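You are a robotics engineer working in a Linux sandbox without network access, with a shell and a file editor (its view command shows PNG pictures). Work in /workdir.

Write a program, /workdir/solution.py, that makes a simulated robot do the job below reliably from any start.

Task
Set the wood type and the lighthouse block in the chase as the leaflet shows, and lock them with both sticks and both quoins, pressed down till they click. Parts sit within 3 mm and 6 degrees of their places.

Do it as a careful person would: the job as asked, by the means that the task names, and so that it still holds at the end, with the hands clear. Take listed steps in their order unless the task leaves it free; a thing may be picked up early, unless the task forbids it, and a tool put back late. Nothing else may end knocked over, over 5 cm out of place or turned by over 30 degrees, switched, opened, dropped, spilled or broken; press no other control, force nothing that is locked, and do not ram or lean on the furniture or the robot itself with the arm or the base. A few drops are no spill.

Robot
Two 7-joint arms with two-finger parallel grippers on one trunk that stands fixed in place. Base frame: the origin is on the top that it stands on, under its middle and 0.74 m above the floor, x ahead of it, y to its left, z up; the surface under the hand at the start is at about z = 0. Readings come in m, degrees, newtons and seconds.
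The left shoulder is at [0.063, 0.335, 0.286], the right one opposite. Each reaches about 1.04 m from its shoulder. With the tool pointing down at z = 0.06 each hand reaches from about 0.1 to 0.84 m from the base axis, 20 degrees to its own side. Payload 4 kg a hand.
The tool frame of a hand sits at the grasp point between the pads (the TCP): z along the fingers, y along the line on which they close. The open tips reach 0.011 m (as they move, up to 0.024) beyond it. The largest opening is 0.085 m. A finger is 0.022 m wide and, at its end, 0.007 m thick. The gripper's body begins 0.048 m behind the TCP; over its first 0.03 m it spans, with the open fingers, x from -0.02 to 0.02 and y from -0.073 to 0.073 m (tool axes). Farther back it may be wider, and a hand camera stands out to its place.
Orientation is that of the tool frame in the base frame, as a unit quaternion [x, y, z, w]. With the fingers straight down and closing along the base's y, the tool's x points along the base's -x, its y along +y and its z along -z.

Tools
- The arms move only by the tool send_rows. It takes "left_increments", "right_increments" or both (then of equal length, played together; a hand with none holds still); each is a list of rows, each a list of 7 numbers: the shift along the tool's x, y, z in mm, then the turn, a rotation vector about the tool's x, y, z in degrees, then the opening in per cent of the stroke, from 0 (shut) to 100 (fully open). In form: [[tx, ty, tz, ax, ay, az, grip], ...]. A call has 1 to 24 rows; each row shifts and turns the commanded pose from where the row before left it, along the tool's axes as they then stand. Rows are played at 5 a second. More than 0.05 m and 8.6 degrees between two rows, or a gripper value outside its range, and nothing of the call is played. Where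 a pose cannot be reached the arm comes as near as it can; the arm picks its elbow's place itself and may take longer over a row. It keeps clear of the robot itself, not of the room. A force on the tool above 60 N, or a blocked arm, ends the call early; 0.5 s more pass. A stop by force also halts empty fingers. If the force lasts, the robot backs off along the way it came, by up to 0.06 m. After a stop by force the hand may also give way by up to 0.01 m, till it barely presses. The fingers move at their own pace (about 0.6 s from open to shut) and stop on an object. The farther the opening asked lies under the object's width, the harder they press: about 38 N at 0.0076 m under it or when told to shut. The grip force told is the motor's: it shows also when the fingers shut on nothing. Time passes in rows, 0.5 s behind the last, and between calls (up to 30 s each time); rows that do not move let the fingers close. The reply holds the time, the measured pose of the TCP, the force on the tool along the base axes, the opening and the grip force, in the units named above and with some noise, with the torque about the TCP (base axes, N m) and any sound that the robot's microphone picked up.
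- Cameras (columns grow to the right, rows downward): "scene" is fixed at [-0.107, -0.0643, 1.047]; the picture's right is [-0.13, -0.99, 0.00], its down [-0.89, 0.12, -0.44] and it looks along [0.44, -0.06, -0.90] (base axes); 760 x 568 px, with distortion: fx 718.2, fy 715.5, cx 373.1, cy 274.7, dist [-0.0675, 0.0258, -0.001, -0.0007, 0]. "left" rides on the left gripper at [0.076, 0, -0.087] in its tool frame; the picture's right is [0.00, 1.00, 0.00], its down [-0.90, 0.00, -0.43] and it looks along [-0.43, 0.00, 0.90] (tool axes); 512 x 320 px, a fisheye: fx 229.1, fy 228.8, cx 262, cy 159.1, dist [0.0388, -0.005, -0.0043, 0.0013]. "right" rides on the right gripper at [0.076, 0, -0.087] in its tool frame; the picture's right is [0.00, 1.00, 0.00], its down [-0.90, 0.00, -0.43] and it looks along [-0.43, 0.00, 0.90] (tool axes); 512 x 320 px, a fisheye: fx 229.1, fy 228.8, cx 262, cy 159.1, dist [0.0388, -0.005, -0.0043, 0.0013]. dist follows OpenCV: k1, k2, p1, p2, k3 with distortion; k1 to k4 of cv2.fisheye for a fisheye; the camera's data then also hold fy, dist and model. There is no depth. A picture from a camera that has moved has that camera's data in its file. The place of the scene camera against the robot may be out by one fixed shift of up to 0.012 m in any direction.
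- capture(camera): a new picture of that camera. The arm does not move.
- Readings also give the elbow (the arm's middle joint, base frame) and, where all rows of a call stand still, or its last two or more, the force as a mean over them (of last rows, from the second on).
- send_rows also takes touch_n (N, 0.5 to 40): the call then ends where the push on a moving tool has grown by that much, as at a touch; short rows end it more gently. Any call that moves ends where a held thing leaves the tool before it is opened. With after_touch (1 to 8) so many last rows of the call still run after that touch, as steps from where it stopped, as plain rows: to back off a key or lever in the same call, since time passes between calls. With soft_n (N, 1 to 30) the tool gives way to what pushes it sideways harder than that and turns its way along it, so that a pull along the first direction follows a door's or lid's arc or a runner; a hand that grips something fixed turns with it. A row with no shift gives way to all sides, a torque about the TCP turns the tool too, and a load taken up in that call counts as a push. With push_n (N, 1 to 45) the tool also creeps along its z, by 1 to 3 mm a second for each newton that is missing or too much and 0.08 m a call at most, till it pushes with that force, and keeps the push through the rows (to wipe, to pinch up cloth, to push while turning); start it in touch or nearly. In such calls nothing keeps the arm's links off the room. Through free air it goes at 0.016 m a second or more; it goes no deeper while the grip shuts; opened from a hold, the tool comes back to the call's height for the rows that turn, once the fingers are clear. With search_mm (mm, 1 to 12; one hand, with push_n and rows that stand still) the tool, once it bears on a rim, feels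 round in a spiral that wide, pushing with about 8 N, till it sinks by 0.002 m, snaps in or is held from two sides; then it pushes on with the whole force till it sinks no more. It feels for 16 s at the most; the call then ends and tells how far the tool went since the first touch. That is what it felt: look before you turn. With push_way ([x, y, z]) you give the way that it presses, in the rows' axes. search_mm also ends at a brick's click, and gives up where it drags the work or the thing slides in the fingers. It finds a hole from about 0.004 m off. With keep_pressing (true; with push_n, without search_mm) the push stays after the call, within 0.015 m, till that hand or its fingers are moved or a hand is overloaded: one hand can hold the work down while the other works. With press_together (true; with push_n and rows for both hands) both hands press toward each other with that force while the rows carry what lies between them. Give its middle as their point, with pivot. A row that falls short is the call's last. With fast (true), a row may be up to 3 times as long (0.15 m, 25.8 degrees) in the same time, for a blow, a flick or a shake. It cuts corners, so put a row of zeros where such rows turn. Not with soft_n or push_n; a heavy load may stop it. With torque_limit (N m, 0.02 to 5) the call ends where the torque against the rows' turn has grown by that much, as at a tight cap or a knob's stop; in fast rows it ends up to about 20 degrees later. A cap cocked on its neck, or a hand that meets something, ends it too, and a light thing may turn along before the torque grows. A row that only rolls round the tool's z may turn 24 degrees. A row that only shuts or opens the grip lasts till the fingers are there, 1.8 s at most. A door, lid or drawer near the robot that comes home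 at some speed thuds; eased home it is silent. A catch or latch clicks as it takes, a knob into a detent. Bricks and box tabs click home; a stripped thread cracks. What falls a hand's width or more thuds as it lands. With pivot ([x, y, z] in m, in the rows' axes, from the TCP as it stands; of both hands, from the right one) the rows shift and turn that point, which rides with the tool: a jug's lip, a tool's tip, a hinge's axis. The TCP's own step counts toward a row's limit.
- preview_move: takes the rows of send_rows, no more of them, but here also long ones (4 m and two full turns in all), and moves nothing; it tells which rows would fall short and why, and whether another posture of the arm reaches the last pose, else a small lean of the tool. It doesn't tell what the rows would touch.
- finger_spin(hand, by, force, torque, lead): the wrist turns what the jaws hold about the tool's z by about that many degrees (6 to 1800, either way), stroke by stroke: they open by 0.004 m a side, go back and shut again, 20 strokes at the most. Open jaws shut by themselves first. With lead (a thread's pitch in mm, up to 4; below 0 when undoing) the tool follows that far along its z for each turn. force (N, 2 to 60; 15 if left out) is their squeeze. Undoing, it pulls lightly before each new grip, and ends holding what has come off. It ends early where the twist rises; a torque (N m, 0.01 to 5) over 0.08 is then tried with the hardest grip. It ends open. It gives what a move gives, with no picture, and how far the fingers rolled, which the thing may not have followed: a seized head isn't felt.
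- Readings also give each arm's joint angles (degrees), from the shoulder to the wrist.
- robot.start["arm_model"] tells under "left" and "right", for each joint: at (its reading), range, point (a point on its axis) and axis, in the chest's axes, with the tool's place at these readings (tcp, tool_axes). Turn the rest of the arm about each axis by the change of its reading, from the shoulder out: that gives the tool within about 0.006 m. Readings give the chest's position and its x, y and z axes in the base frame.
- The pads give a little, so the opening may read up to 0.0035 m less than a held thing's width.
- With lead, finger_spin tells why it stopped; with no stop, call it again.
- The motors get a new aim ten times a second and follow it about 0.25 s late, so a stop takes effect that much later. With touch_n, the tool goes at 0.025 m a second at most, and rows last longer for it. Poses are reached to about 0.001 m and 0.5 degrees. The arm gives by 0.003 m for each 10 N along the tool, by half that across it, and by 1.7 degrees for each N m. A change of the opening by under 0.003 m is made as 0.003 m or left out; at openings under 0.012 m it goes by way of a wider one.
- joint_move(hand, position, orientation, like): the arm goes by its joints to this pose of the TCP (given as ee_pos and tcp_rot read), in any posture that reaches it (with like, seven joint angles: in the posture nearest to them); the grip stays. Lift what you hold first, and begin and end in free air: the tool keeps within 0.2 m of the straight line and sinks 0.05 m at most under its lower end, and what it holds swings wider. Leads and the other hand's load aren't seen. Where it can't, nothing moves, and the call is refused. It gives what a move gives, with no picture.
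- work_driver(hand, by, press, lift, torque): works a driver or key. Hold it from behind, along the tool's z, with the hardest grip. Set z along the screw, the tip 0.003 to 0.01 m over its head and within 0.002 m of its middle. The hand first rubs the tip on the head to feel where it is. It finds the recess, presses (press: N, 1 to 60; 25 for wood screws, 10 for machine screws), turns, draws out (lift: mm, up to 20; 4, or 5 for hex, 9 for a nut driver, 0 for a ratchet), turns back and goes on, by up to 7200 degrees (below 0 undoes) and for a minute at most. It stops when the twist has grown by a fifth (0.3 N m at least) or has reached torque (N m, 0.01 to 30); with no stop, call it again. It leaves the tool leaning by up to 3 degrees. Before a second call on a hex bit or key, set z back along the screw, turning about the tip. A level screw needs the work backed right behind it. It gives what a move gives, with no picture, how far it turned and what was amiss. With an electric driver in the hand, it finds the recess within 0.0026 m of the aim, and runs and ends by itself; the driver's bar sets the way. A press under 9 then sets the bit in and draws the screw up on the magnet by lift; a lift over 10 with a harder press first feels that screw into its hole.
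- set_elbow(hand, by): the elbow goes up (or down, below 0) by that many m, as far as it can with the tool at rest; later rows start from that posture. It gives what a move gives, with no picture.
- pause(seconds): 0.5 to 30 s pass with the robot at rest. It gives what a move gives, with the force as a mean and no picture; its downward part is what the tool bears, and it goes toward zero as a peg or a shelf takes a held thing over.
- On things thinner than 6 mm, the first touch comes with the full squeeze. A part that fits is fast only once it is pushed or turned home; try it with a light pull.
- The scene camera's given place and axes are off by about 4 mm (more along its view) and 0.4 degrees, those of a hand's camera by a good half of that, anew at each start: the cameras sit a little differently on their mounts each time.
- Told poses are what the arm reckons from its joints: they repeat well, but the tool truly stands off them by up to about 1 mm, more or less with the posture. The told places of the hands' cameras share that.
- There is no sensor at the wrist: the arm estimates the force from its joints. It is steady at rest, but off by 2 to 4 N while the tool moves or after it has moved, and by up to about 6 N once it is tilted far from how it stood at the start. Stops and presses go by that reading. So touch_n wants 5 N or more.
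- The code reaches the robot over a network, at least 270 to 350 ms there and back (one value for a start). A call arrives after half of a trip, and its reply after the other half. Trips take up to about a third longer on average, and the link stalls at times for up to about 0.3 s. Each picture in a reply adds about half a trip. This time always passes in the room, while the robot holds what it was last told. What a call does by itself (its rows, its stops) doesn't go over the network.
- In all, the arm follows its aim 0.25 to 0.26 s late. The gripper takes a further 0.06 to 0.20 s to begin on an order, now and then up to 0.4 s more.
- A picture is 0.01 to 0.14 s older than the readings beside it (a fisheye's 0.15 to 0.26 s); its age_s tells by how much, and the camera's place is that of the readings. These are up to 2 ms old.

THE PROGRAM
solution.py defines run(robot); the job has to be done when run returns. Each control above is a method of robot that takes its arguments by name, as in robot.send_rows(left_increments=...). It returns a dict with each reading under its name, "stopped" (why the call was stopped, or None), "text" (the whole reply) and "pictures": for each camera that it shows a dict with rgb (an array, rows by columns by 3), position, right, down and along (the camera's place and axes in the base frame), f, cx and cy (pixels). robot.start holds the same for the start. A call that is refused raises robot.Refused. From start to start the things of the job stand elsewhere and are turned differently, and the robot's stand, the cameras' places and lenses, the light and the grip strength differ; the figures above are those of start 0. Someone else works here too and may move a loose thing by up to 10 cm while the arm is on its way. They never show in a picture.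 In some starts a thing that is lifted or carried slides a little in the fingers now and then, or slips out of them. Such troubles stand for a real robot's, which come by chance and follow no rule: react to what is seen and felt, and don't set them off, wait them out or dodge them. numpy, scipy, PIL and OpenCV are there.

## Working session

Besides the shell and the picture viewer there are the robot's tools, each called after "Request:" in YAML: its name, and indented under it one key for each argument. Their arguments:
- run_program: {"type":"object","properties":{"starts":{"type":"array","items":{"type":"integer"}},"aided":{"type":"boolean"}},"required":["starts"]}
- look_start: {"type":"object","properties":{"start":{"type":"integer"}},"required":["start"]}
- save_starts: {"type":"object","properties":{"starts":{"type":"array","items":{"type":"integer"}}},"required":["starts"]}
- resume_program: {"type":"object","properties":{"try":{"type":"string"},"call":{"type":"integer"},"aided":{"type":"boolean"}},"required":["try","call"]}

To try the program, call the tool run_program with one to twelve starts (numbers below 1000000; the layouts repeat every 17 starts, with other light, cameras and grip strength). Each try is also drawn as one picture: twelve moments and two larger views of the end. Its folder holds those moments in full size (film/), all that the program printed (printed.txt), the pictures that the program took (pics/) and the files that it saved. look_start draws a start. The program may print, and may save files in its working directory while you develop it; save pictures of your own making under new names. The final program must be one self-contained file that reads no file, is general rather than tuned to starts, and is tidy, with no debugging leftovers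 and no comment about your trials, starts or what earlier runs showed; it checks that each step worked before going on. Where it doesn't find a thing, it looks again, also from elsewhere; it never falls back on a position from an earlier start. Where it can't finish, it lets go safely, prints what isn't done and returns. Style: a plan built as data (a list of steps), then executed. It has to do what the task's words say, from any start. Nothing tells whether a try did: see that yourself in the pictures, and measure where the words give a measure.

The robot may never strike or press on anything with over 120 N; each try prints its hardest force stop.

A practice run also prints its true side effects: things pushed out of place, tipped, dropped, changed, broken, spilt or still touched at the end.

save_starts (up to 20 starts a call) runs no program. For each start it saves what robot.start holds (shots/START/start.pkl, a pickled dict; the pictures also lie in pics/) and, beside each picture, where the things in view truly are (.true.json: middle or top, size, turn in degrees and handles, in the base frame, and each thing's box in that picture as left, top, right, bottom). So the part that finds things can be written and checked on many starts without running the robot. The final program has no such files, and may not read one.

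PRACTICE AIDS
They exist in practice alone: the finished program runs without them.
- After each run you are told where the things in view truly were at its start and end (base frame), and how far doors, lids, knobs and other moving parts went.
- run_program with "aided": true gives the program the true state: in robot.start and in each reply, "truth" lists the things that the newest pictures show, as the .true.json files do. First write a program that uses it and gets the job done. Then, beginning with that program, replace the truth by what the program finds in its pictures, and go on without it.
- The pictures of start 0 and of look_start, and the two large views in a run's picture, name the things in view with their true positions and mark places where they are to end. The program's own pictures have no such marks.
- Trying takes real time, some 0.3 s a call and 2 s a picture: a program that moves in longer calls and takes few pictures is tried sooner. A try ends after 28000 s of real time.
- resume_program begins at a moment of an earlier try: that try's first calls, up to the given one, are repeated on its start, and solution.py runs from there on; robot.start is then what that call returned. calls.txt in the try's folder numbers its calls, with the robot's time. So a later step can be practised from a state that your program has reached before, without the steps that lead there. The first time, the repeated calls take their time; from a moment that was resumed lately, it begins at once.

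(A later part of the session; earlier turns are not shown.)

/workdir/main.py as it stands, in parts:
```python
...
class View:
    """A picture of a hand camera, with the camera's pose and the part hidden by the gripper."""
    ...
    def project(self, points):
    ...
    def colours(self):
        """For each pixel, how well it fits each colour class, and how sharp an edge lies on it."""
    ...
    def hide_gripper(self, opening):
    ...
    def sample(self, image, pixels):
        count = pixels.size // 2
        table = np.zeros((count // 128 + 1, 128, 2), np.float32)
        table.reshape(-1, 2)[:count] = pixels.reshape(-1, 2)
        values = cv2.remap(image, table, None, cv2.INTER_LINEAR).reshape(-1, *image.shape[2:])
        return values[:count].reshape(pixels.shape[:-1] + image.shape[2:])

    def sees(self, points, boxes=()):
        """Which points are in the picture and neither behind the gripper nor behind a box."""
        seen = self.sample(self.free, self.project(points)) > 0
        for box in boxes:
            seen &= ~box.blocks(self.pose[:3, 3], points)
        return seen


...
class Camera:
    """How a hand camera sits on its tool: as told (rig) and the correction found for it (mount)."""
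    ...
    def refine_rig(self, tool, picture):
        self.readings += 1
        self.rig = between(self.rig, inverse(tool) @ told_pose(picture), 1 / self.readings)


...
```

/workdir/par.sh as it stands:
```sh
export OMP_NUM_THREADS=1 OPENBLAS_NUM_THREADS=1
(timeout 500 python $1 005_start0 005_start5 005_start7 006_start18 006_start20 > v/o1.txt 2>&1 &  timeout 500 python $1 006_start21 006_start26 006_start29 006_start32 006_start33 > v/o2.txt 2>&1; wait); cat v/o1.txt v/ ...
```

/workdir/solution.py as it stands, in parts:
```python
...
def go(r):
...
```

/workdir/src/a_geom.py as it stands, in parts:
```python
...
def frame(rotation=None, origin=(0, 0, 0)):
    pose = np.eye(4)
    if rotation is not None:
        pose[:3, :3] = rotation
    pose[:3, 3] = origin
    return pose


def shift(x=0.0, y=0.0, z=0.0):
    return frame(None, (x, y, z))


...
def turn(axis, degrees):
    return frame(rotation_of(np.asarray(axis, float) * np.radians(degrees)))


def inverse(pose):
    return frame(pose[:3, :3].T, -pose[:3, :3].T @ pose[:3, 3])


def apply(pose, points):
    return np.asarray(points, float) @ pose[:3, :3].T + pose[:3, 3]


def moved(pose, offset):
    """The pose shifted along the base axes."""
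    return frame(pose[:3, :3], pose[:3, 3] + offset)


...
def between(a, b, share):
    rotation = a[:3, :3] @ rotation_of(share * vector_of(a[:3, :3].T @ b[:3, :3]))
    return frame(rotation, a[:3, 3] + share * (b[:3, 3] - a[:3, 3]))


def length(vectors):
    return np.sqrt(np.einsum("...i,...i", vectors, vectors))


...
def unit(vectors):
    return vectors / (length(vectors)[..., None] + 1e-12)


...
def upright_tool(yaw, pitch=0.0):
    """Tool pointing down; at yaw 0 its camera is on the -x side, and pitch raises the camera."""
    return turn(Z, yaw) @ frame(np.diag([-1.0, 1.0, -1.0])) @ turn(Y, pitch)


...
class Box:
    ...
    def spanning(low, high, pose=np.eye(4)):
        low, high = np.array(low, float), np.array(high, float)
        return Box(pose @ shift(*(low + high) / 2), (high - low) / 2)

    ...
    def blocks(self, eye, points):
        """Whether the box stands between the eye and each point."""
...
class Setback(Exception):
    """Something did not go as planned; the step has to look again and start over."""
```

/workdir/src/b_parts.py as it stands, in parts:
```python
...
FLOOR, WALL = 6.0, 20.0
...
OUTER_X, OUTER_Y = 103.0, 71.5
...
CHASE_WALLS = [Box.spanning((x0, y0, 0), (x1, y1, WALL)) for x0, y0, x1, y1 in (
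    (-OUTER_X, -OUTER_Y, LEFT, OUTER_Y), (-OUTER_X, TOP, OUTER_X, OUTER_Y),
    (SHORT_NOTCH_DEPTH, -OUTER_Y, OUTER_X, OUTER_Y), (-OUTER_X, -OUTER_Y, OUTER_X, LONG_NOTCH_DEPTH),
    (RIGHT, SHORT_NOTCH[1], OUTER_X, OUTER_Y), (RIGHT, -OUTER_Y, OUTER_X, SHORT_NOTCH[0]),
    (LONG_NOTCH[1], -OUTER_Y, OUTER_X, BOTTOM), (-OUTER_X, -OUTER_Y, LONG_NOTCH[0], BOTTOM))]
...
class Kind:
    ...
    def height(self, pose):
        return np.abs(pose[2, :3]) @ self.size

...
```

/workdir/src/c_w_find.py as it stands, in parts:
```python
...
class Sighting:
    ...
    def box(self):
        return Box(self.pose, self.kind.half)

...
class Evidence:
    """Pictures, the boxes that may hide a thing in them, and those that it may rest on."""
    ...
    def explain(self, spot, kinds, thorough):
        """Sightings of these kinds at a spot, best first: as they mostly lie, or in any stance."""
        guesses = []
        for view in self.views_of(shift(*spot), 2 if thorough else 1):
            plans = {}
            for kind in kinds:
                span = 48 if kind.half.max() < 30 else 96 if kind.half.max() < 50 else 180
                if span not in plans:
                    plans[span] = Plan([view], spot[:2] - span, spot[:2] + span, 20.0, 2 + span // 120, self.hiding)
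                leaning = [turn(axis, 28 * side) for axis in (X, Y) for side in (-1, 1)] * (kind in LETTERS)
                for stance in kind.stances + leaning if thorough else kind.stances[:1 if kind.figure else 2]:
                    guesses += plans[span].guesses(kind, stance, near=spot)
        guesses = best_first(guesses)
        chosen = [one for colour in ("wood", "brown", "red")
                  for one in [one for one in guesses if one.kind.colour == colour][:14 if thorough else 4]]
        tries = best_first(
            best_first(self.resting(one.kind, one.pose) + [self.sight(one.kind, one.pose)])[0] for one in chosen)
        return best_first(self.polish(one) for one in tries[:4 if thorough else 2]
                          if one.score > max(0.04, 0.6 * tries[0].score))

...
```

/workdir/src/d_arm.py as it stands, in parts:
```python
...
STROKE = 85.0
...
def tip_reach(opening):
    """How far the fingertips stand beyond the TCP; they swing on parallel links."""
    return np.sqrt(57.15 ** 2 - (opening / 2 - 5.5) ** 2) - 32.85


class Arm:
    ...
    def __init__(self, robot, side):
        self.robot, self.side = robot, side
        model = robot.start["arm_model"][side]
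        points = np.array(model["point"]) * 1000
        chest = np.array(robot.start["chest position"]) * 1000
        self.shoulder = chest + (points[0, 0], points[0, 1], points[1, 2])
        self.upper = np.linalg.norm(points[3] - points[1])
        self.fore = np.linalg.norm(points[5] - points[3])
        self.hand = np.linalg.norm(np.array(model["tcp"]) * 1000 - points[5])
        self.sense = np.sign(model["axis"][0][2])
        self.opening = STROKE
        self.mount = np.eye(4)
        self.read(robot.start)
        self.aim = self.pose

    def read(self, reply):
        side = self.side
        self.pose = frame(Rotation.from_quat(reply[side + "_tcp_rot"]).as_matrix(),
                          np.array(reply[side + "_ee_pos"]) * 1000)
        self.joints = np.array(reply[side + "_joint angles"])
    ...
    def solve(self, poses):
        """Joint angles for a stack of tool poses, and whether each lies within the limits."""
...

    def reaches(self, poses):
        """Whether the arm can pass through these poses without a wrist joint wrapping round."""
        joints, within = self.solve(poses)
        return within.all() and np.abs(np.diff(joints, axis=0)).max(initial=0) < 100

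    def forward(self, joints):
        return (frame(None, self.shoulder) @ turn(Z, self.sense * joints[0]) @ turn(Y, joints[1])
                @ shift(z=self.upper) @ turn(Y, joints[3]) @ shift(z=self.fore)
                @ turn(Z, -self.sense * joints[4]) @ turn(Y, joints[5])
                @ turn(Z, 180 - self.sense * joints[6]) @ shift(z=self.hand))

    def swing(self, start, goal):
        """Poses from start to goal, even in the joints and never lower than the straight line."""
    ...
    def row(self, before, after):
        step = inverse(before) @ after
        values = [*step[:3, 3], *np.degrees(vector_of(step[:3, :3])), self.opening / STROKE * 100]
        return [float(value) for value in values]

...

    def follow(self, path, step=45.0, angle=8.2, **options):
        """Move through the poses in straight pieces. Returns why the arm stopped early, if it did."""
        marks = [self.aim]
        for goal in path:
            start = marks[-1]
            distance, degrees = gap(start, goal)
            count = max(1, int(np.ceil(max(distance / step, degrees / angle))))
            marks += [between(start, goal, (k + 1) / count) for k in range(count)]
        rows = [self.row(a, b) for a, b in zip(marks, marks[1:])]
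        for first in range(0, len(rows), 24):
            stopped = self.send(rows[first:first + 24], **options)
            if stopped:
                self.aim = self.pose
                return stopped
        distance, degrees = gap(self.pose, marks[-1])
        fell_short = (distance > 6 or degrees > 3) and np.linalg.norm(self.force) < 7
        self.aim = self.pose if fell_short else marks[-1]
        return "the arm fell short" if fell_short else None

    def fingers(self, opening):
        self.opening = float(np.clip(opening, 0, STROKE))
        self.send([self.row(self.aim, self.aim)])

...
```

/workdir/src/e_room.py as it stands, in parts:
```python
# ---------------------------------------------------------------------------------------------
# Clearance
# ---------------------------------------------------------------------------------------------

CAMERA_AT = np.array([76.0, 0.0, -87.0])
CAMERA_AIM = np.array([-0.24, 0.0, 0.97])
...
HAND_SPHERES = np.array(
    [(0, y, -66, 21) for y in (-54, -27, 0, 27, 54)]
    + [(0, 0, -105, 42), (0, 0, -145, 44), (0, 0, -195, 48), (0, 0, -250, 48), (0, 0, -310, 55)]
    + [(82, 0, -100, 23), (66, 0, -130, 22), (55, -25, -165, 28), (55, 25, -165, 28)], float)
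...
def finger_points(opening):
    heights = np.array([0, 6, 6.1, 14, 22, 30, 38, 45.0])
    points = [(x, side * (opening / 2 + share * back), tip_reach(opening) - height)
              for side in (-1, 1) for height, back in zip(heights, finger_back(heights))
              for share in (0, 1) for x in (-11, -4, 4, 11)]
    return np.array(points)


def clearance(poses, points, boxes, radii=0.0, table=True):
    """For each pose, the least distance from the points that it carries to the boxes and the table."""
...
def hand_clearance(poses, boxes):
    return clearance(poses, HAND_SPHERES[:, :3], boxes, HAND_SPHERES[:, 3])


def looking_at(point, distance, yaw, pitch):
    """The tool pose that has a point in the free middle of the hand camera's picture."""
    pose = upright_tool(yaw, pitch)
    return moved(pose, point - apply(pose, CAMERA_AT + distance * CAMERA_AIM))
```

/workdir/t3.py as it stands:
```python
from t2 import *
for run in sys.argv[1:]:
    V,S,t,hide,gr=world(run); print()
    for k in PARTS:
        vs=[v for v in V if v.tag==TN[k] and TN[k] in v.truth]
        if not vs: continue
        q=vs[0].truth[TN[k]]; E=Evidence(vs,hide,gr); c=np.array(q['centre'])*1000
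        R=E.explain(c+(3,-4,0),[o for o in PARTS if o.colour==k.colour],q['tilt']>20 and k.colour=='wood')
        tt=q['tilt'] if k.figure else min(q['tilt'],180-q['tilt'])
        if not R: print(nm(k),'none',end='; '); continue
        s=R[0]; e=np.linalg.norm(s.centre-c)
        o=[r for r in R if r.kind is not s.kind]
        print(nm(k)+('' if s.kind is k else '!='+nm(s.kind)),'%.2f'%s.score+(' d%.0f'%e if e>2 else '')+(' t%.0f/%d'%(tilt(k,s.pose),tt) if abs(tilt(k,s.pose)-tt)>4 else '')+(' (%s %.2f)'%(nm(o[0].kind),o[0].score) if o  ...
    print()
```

```bash
cd /workdir
python - <<'EOF'
s=open('src/c_w_find.py').read()
s=s.replace("[:14 if thorough else 4]","[:14 if thorough else 8]")
open('src/c_w_find.py','w').write(s)

s=open('src/d_arm.py').read()
s=s.replace('''        self.mount = np.eye(4)
        self.read(robot.start)
        self.aim = self.pose
''','''        self.read(robot.start)
        self.aim = self.pose
        self.camera = Camera(self.pose, robot.start["pictures"][side])
        self.outward = np.sign(self.shoulder[1])
        self.park = shift(290, 470 * self.outward, 300) @ upright_tool(90 * self.outward)
        self.held = None
''')
s=s.replace('''    def follow(self, path, step=45.0, angle=8.2, **options):''','''    def follow(self, path, step=45.0, angle=8.2, rest=0, **options):''')
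s=s.replace('''        rows = [self.row(a, b) for a, b in zip(marks, marks[1:])]
''','''        marks += marks[-1:] * rest
        rows = [self.row(a, b) for a, b in zip(marks, marks[1:])]
''')
s=s.replace('''    def fingers(self, opening):''','''    def move(self, path, **options):
        stopped = self.follow(path, **options)
        if stopped:
            raise Setback(f"the {self.side} arm was stopped: {stopped}")

    def look(self):
        """A picture of the hand's camera; the arm has to be at rest."""
        picture = self.robot.capture(camera=self.side)["pictures"][self.side]
        self.camera.refine_rig(self.pose, picture)
        view = View(picture, self.camera)
        view.hide_gripper(self.width)
        return view

    def fingers(self, opening):''')
s=s.replace('''    def reaches(self, poses):''','''    def reaches_all(self, paths):
        """For paths of equal length, whether the arm can follow each."""
        joints, within = self.solve(paths)
        steps = np.abs(np.diff(joints.reshape(*paths.shape[:2], 7), axis=1))
        return within.reshape(paths.shape[:2]).all(axis=1) & (steps < 100).all(axis=(1, 2))

    def reaches(self, poses):''')
a=s.index('        """Whether the arm can pass through these poses'); b=s.index('    def forward(')
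s=s[:a]+'''        return self.reaches_all(np.array([poses]))[0]

'''+s[b:]
s=s.replace('whether the arm can follow each."""','whether the arm can follow each without a joint wrapping round."""')
open('src/d_arm.py','w').write(s)

s=open('src/e_room.py').read()
s=s.replace('# Clearance\n','# The room\n')
s+='''

ROBOT_BODY = [Box.spanning((-150, -45, 0), (75, 45, 130)), Box.spanning((-150, -45, 0), (10, 45, 900)),
              Box.spanning((10, 285, 0), (110, 385, 350)), Box.spanning((10, -385, 0), (110, -285, 350))]
TABLE_LOW, TABLE_HIGH = np.array([50.0, -720.0]), np.array([620.0, 520.0])


class Clutter:
    """Shelves and cloths, as the cells of space that look blue or yellow from every side."""
    LOW, HIGH, CELL = np.array([60, -900, 7.5]), np.array([760, 700, 140]), 15.0

    def __init__(self):
        axes = (np.arange(a, b, self.CELL) for a, b in zip(self.LOW, self.HIGH))
        self.cells = np.stack(np.meshgrid(*axes, indexing="ij"), axis=-1)
        self.seen, self.filled = np.zeros((2, *self.cells.shape[:3]))
        self.field = np.full(self.seen.shape, 1e3)

    def carve(self, views, hiding):
        for view in views:
            seen = view.sees(self.cells, hiding)
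            self.seen += seen
            self.filled += seen * view.sample(view.colours["clutter"], view.project(self.cells))
        solid = ndimage.binary_opening(self.filled > 0.8 * self.seen + 0.3, np.ones((3, 3, 1)))
        if solid.any():
            self.field = self.CELL * (ndimage.distance_transform_edt(~solid) - ndimage.distance_transform_edt(solid))

    def distance(self, points):
        index = np.moveaxis((points - self.LOW) / self.CELL, -1, 0)
        inside = ndimage.map_coordinates(self.field, index.reshape(3, -1), order=1, mode="nearest")
        return inside.reshape(points.shape[:-1]) + np.maximum(points[..., 2] - self.HIGH[2], 0)


class Room:
    """What is believed to stand where. Parts that are set are kept in the chase's frame."""

    def __init__(self):
        self.chase = None
        self.boards, self.easel = [], []
        self.clutter = Clutter()
        self.loose, self.seated = {}, {}

    def forme(self, without=None):
        """The chase's walls and the parts in it, in the chase's frame."""
        return CHASE_WALLS + [Box(pose @ solid.pose, solid.half) for kind, pose in self.seated.items()
                              if kind is not without for solid in kind.solids]

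    def ground(self):
        floor = Box.spanning((-OUTER_X, -OUTER_Y, -40), (OUTER_X, OUTER_Y, FLOOR), self.chase)
        return [*self.boards, floor]

    def screens(self, without=None):
        """What may hide a loose part from a camera."""
        return [*self.easel, *ROBOT_BODY, *(Box(self.chase @ box.pose, box.half) for box in self.forme(without))]

    def evidence(self, views, without=None):
        return Evidence(views, self.screens(without), self.ground())

    def obstacles(self, without=None):
        return [*self.ground(), *self.screens(without), self.clutter,
                *(one.box for one in self.loose.values() if one.kind is not without)]

    def in_chase(self, pose):
        return inverse(self.chase) @ pose
'''
open('src/e_room.py','w').write(s)
EOF
cat > src/f_plan.py <<'EOF'


# ---------------------------------------------------------------------------------------------
# Planning of looks, grasps and routes
# ---------------------------------------------------------------------------------------------

WIDEST_GRIP = 66.0
HOVER = 55.0
STANCES = [np.eye(4), turn(X, 90), turn(X, -90), turn(Y, 90), turn(Y, -90), turn(X, 180)]


def turns_needed(kind, pose):
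    """How many quarter turns between the fingers bring a part face up."""
    axis = np.abs(pose[2, :3]).argmax()
    if axis == 2:
        return 2 if kind.figure and pose[2, 2] < 0 else 0
    return 1 if kind.size[1 - axis] <= WIDEST_GRIP else 2


@dataclass(eq=False)
class Grasp:
    """A hold on a part: the tool's pose in the part's frame, and the openings round and on it."""
    tool: np.ndarray
    width: float
    opening: float
    cost: float = 0.0


def pad_area(kind, tool, width):
    """How much of a part's side lies between the pads."""
    pad = np.array([(x, 0, tip_reach(width) - up) for x in range(-10, 11, 2) for up in range(1, 30, 2)])
    return 4.0 * (kind.body.distance(apply(tool, pad)) < 0).sum()


def grasp_of(kind, across, down, pitch, aside, depth, spare=14.0):
    """The grasp that closes along an axis of the part, with its tips so far beyond the part's middle."""
    width = np.abs(across) @ kind.size
    square = frame(np.c_[np.cross(across, down), across, down])
    tool = square @ shift(aside) @ turn(Y, pitch) @ shift(z=depth - tip_reach(width))
    return Grasp(tool, width, width + spare)


def free_grasps(kind, pose):
    """All firm grasps of a part as it lies, whatever it is wanted for."""
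    found = []
    for axis, side in itertools.product(range(3), (-1, 1)):
        if kind.size[axis] > WIDEST_GRIP or abs(pose[2, axis]) > 0.72:
            continue
        upward = max(set(range(3)) - {axis}, key=lambda other: abs(pose[2, other]))
        across, down = side * np.eye(3)[axis], -np.sign(pose[2, upward]) * np.eye(3)[upward]
        reach, high = kind.half[3 - axis - upward], kind.half[upward]
        for pitch, aside, depth, spare in itertools.product(
                range(-60, 76, 15), (0, -0.35 * reach, 0.35 * reach), (6, 3, 0, -3, -0.6 * high), (14, 7)):
            grasp = grasp_of(kind, across, down, pitch, aside, depth, spare)
            area = pad_area(kind, grasp.tool, grasp.width)
            grasp.cost = 400 / (area + 1) + abs(aside) / 10 + (spare < 10)
            if area >= 80:
                found.append(grasp)
    return found


def backed(tools, distances):
    """For each tool pose, the poses so far back along its fingers."""
    return np.asarray(tools).reshape(-1, 1, 4, 4) @ np.array([shift(z=-distance) for distance in distances])


class Planner:
    """Chooses poses and routes that an arm can reach and that keep clear of the room."""

    def __init__(self, room, arms):
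        self.room, self.arms = room, arms
        self.failures = []

    def grudge(self, arm, tool):
        """Extra cost of a pose like one at which this arm has failed before."""
        gaps = [gap(tool, pose) for who, pose in self.failures if who is arm]
        return 3.0 * sum(distance < 30 and angle < 20 for distance, angle in gaps)

    def route(self, arm, goal):
        """Poses from where the arm is to a goal, as low as the things in between allow."""
        kind, grip = arm.held or (None, None)
        points = finger_points(arm.width if kind else arm.opening)
        if kind:
            points = np.r_[points, apply(grip, kind.edges.points[::3])]
        boxes, options = self.room.obstacles(kind), []
        for rise in (0, 25, 60, 110, 170, 240):
            floor = min(arm.aim[2, 3], goal[2, 3]) + rise
            start, end = (moved(pose, (0, 0, max(0, floor - pose[2, 3]))) for pose in (arm.aim, goal))
            path = [start, *arm.swing(start, end), goal]
            if arm.reaches(path[1:]):
                dense = [between(a, b, share) for a, b in zip(path, path[1:]) for share in (0, 0.33, 0.67)]
                room_left = np.minimum(clearance(dense, points, boxes) - 8, hand_clearance(dense, boxes))
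                margin = room_left.min() - min(12, room_left[0] - 1, room_left[-1] - 1)
                if margin >= 0:
                    return path
                options.append((margin, path))
        margin, path = max(options, key=lambda option: option[0], default=(-99, None))
        if margin < -10:
            raise Setback(f"the {arm.side} arm has no free route")
        return path

    def viewpoint(self, arm, point, distance, earlier=(), facing=None):
        """A pose from which to look at a point, from another side than the earlier views."""
        boxes, now = self.room.obstacles(), arm.solve(arm.aim)[0][0]
        tries = list(itertools.product((1, 1.35, 1.8), range(0, 360, 20), (-15, 0, 15, 30, 45, 60)))
        tools = np.array([looking_at(point, distance * far, yaw, pitch) for far, yaw, pitch in tries])
        joints, within = arm.solve(tools)
        rays = tools[:, :3, :3] @ CAMERA_AIM
        costs = np.abs(joints - now).max(axis=1) / 150 + np.array(tries)[:, 0] * 3
        costs += 8 * np.maximum(0, 0.9 + rays[:, 2])
        for view in earlier:
            apart = np.degrees(np.arccos(np.clip(rays @ unit(point - view.pose[:3, 3]), -1, 1)))
            costs += np.maximum(0, 42 - apart) / 10
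        if facing is not None:
            costs += 5 * np.maximum(rays @ facing, -0.6)
        for index in np.argsort(costs):
            tool = tools[index]
            if (within[index] and joints[index, 1] > -15 and not self.grudge(arm, tool)
                    and hand_clearance(tool, boxes)[0] > 10 and clearance(tool, finger_points(STROKE), boxes)[0] > 20
                    and not any(box.blocks(apply(tool, CAMERA_AT), point) for box in self.room.easel + ROBOT_BODY)):
                return tool
        raise Setback(f"the {arm.side} hand finds no place to look from")

    def fitting(self, arm, kind, poses, grasps, boxes):
        """For each pair of a part's pose and a grasp, its cost; infinite where the hand cannot go."""
        tools = np.array([pose @ grasp.tool for pose, grasp in zip(poses, grasps)])
        paths = backed(tools, (0, 12, 30, HOVER))
        costs = np.where(arm.reaches_all(paths), 0.0, np.inf)
        hand = np.full(len(tools), 99.0)
        for openings in {(grasp.width, grasp.opening) for grasp in grasps}:
            chosen = np.isfinite(costs) & [(grasp.width, grasp.opening) == openings for grasp in grasps]
            if chosen.any():
                points = np.concatenate([finger_points(opening) for opening in openings])
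                firm = [box for box in boxes if box is not self.room.clutter]
                fingers = clearance(paths[chosen], points, firm).reshape(-1, 4).min(axis=1)
                soft = clearance(tools[chosen], points, [self.room.clutter], table=False)
                hand[chosen] = hand_clearance(paths[chosen], boxes).reshape(-1, 4).min(axis=1)
                costs[chosen] = np.where(fingers > 1.4, 0.25 * np.maximum(0, 3 - fingers), np.inf)
                costs[chosen] += 0.15 * np.maximum(0, 10 - soft)
        costs += np.where(hand > 1, 0.1 * np.maximum(0, 15 - hand), np.inf)
        return costs + 2 * (1 + tools[:, 2, 2]) ** 2

    def direct(self, step, pose):
        """The arm and grasp with which a part can go from this pose straight into the chase."""
        if turns_needed(step.kind, pose):
            return None
        boxes, options = self.room.obstacles(step.kind), []
        flips = [flip for flip in step.kind.symmetries if (pose @ flip)[2, 2] > 0]
        for arm, flip, grasp in itertools.product(self.arms, flips, step.grasps()):
            if self.can_set(arm, step, inverse(grasp.tool)):
                cost = self.fitting(arm, step.kind, [pose @ flip], [grasp], boxes)[0] + grasp.cost
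                cost += self.grudge(arm, pose @ flip @ grasp.tool) + length(pose[:3, 3] - arm.shoulder) / 400
                cost += abs(arm.solve(pose @ flip @ grasp.tool)[0][0, 6]) / 300
                options.append((cost, arm, replace(grasp, tool=flip @ grasp.tool)))
        cost, arm, grasp = min(options, key=lambda option: option[0], default=(np.inf, None, None))
        return (arm, grasp) if cost < 5.5 else None

    def can_set(self, arm, step, grip):
        """Whether an arm that holds the part so can bring it to its place."""
        tools = [self.room.chase @ pose @ inverse(grip) for pose in step.entry()]
        return arm.reaches([moved(tools[0], (0, 0, 25)), *tools]) and self.hand_is_clear(tools)

    def hand_is_clear(self, tools):
        return hand_clearance(tools, [*self.room.easel, *ROBOT_BODY]).min() > 3

    def free_spots(self, kind):
        """Level places with room to put a part down, as the points of the ground under them."""
        x, y = np.meshgrid(np.arange(170, 451, 20), np.arange(-520, 341, 20))
        spots = np.c_[x.ravel(), y.ravel(), np.zeros(x.size)]
        radius, free = length(kind.half[:2]), np.ones(x.size, bool)
        for board in self.room.boards:
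            border = Box(board.pose, board.half + 200 * Z).distance(spots)
            spots[border < 0, 2] = board.top
            free &= np.abs(border) > radius + np.where(border < 0, 4, 22)
        nearest = np.min([box.distance(spots + 12 * Z) for box in self.room.obstacles(kind)
                          if not any(box is board for board in self.room.boards)], axis=0)
        chase = Box(self.room.chase, np.array([OUTER_X, OUTER_Y, 99]))
        free &= (nearest > radius + 25) & (chase.distance(spots) > radius + 25)
        return spots[free], nearest[free] - radius

    def resting_place(self, arm, step, grasp, stance, near):
        """Where a part so held can be put down in a stance, such that the work can go on from there."""
        kind = step.kind
        spots, elbow_room = self.free_spots(kind)
        yaws = np.array([turn(Z, yaw) @ stance for yaw in range(0, 360, 20)])
        poses = np.repeat(yaws[None], len(spots), axis=0)
        poses[:, :, :3, 3] = (spots + kind.height(stance) / 2 * Z)[:, None]
        costs = (length(spots - near) + length(spots - self.room.chase[:3, 3])) / 400
        costs += np.maximum(0, 70 - elbow_room) / 40 + np.maximum(0, np.abs(spots[:, 0] - 320) - 50) / 60
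        poses, costs = poses.reshape(-1, 4, 4), np.repeat(costs, len(yaws))
        joints, within = arm.solve(poses @ grasp.tool)
        costs += np.abs(joints[:, 4]) / 120 + np.abs(joints[:, 6]) / 200 + np.maximum(0, joints[:, 3] - 125) / 15
        costs += np.maximum(0, 25 - joints[:, 5]) / 20 + np.maximum(0, joints[:, 5] - 100) / 20
        order = [index for index in np.argsort(costs) if within[index]][:400]
        if not order:
            return None
        boxes = self.room.obstacles(kind)
        costs = costs[order] + self.fitting(arm, kind, poses[order], [grasp] * len(order), boxes)
        for index in np.argsort(costs)[:60]:
            pose = poses[order[index]]
            if np.isfinite(costs[index]) and not self.grudge(arm, pose @ grasp.tool) and (
                    turns_needed(kind, pose) or self.direct(step, pose)):
                return pose
        return None

    def stances_for(self, kind, grasp):
        """The stances in which a part so held can be put on level ground, each with a cost."""
        found = []
        for stance in STANCES:
            tool = shift(z=kind.height(stance) / 2) @ stance @ grasp.tool
            if (abs(tool[2, 1]) < 0.2 and tool[2, 2] < -0.3 and hand_clearance(tool, [])[0] > 8
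                    and clearance(tool, finger_points(grasp.width), [])[0] > 1.4):
                found.append((10 * turns_needed(kind, stance) + 2 * (1 + tool[2, 2]) ** 2
                              + kind.height(stance) / 100, stance))
        return sorted(found, key=lambda option: option[0])

    def staging(self, step, pose):
        """The arm and grasp with which a part is best turned over or moved to a handier place."""
        kind, options = step.kind, []
        grasps = [grasp for grasp in free_grasps(kind, pose)
                  if kind.box(inverse(grasp.tool)).distance(HAND_SPHERES[:, :3]).min() > 0
                  and (kind.box(inverse(grasp.tool)).distance(HAND_SPHERES[:, :3]) > HAND_SPHERES[:, 3] + 4).all()]
        for arm in self.arms:
            costs = self.fitting(arm, kind, [pose] * len(grasps), grasps, self.room.obstacles(kind))
            for cost, grasp in zip(costs + length(pose[:3, 3] - arm.shoulder) / 400, grasps):
                if np.isfinite(cost):
                    cost += grasp.cost + self.grudge(arm, pose @ grasp.tool)
                    options += [(cost + more, arm, grasp, stance) for more, stance in self.stances_for(kind, grasp)]
        tried = set()
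        for _, arm, grasp, stance in sorted(options, key=lambda option: option[0]):
            posture = (arm.side, *(stance @ grasp.tool)[2, :3].round(1), turns_needed(kind, stance))
            if posture not in tried:
                tried.add(posture)
                if self.resting_place(arm, step, grasp, stance, pose[:3, 3]) is not None:
                    return arm, grasp
        raise Setback(f"no hand can get at the {kind.name}")
EOF
```

```text
(no output)
```

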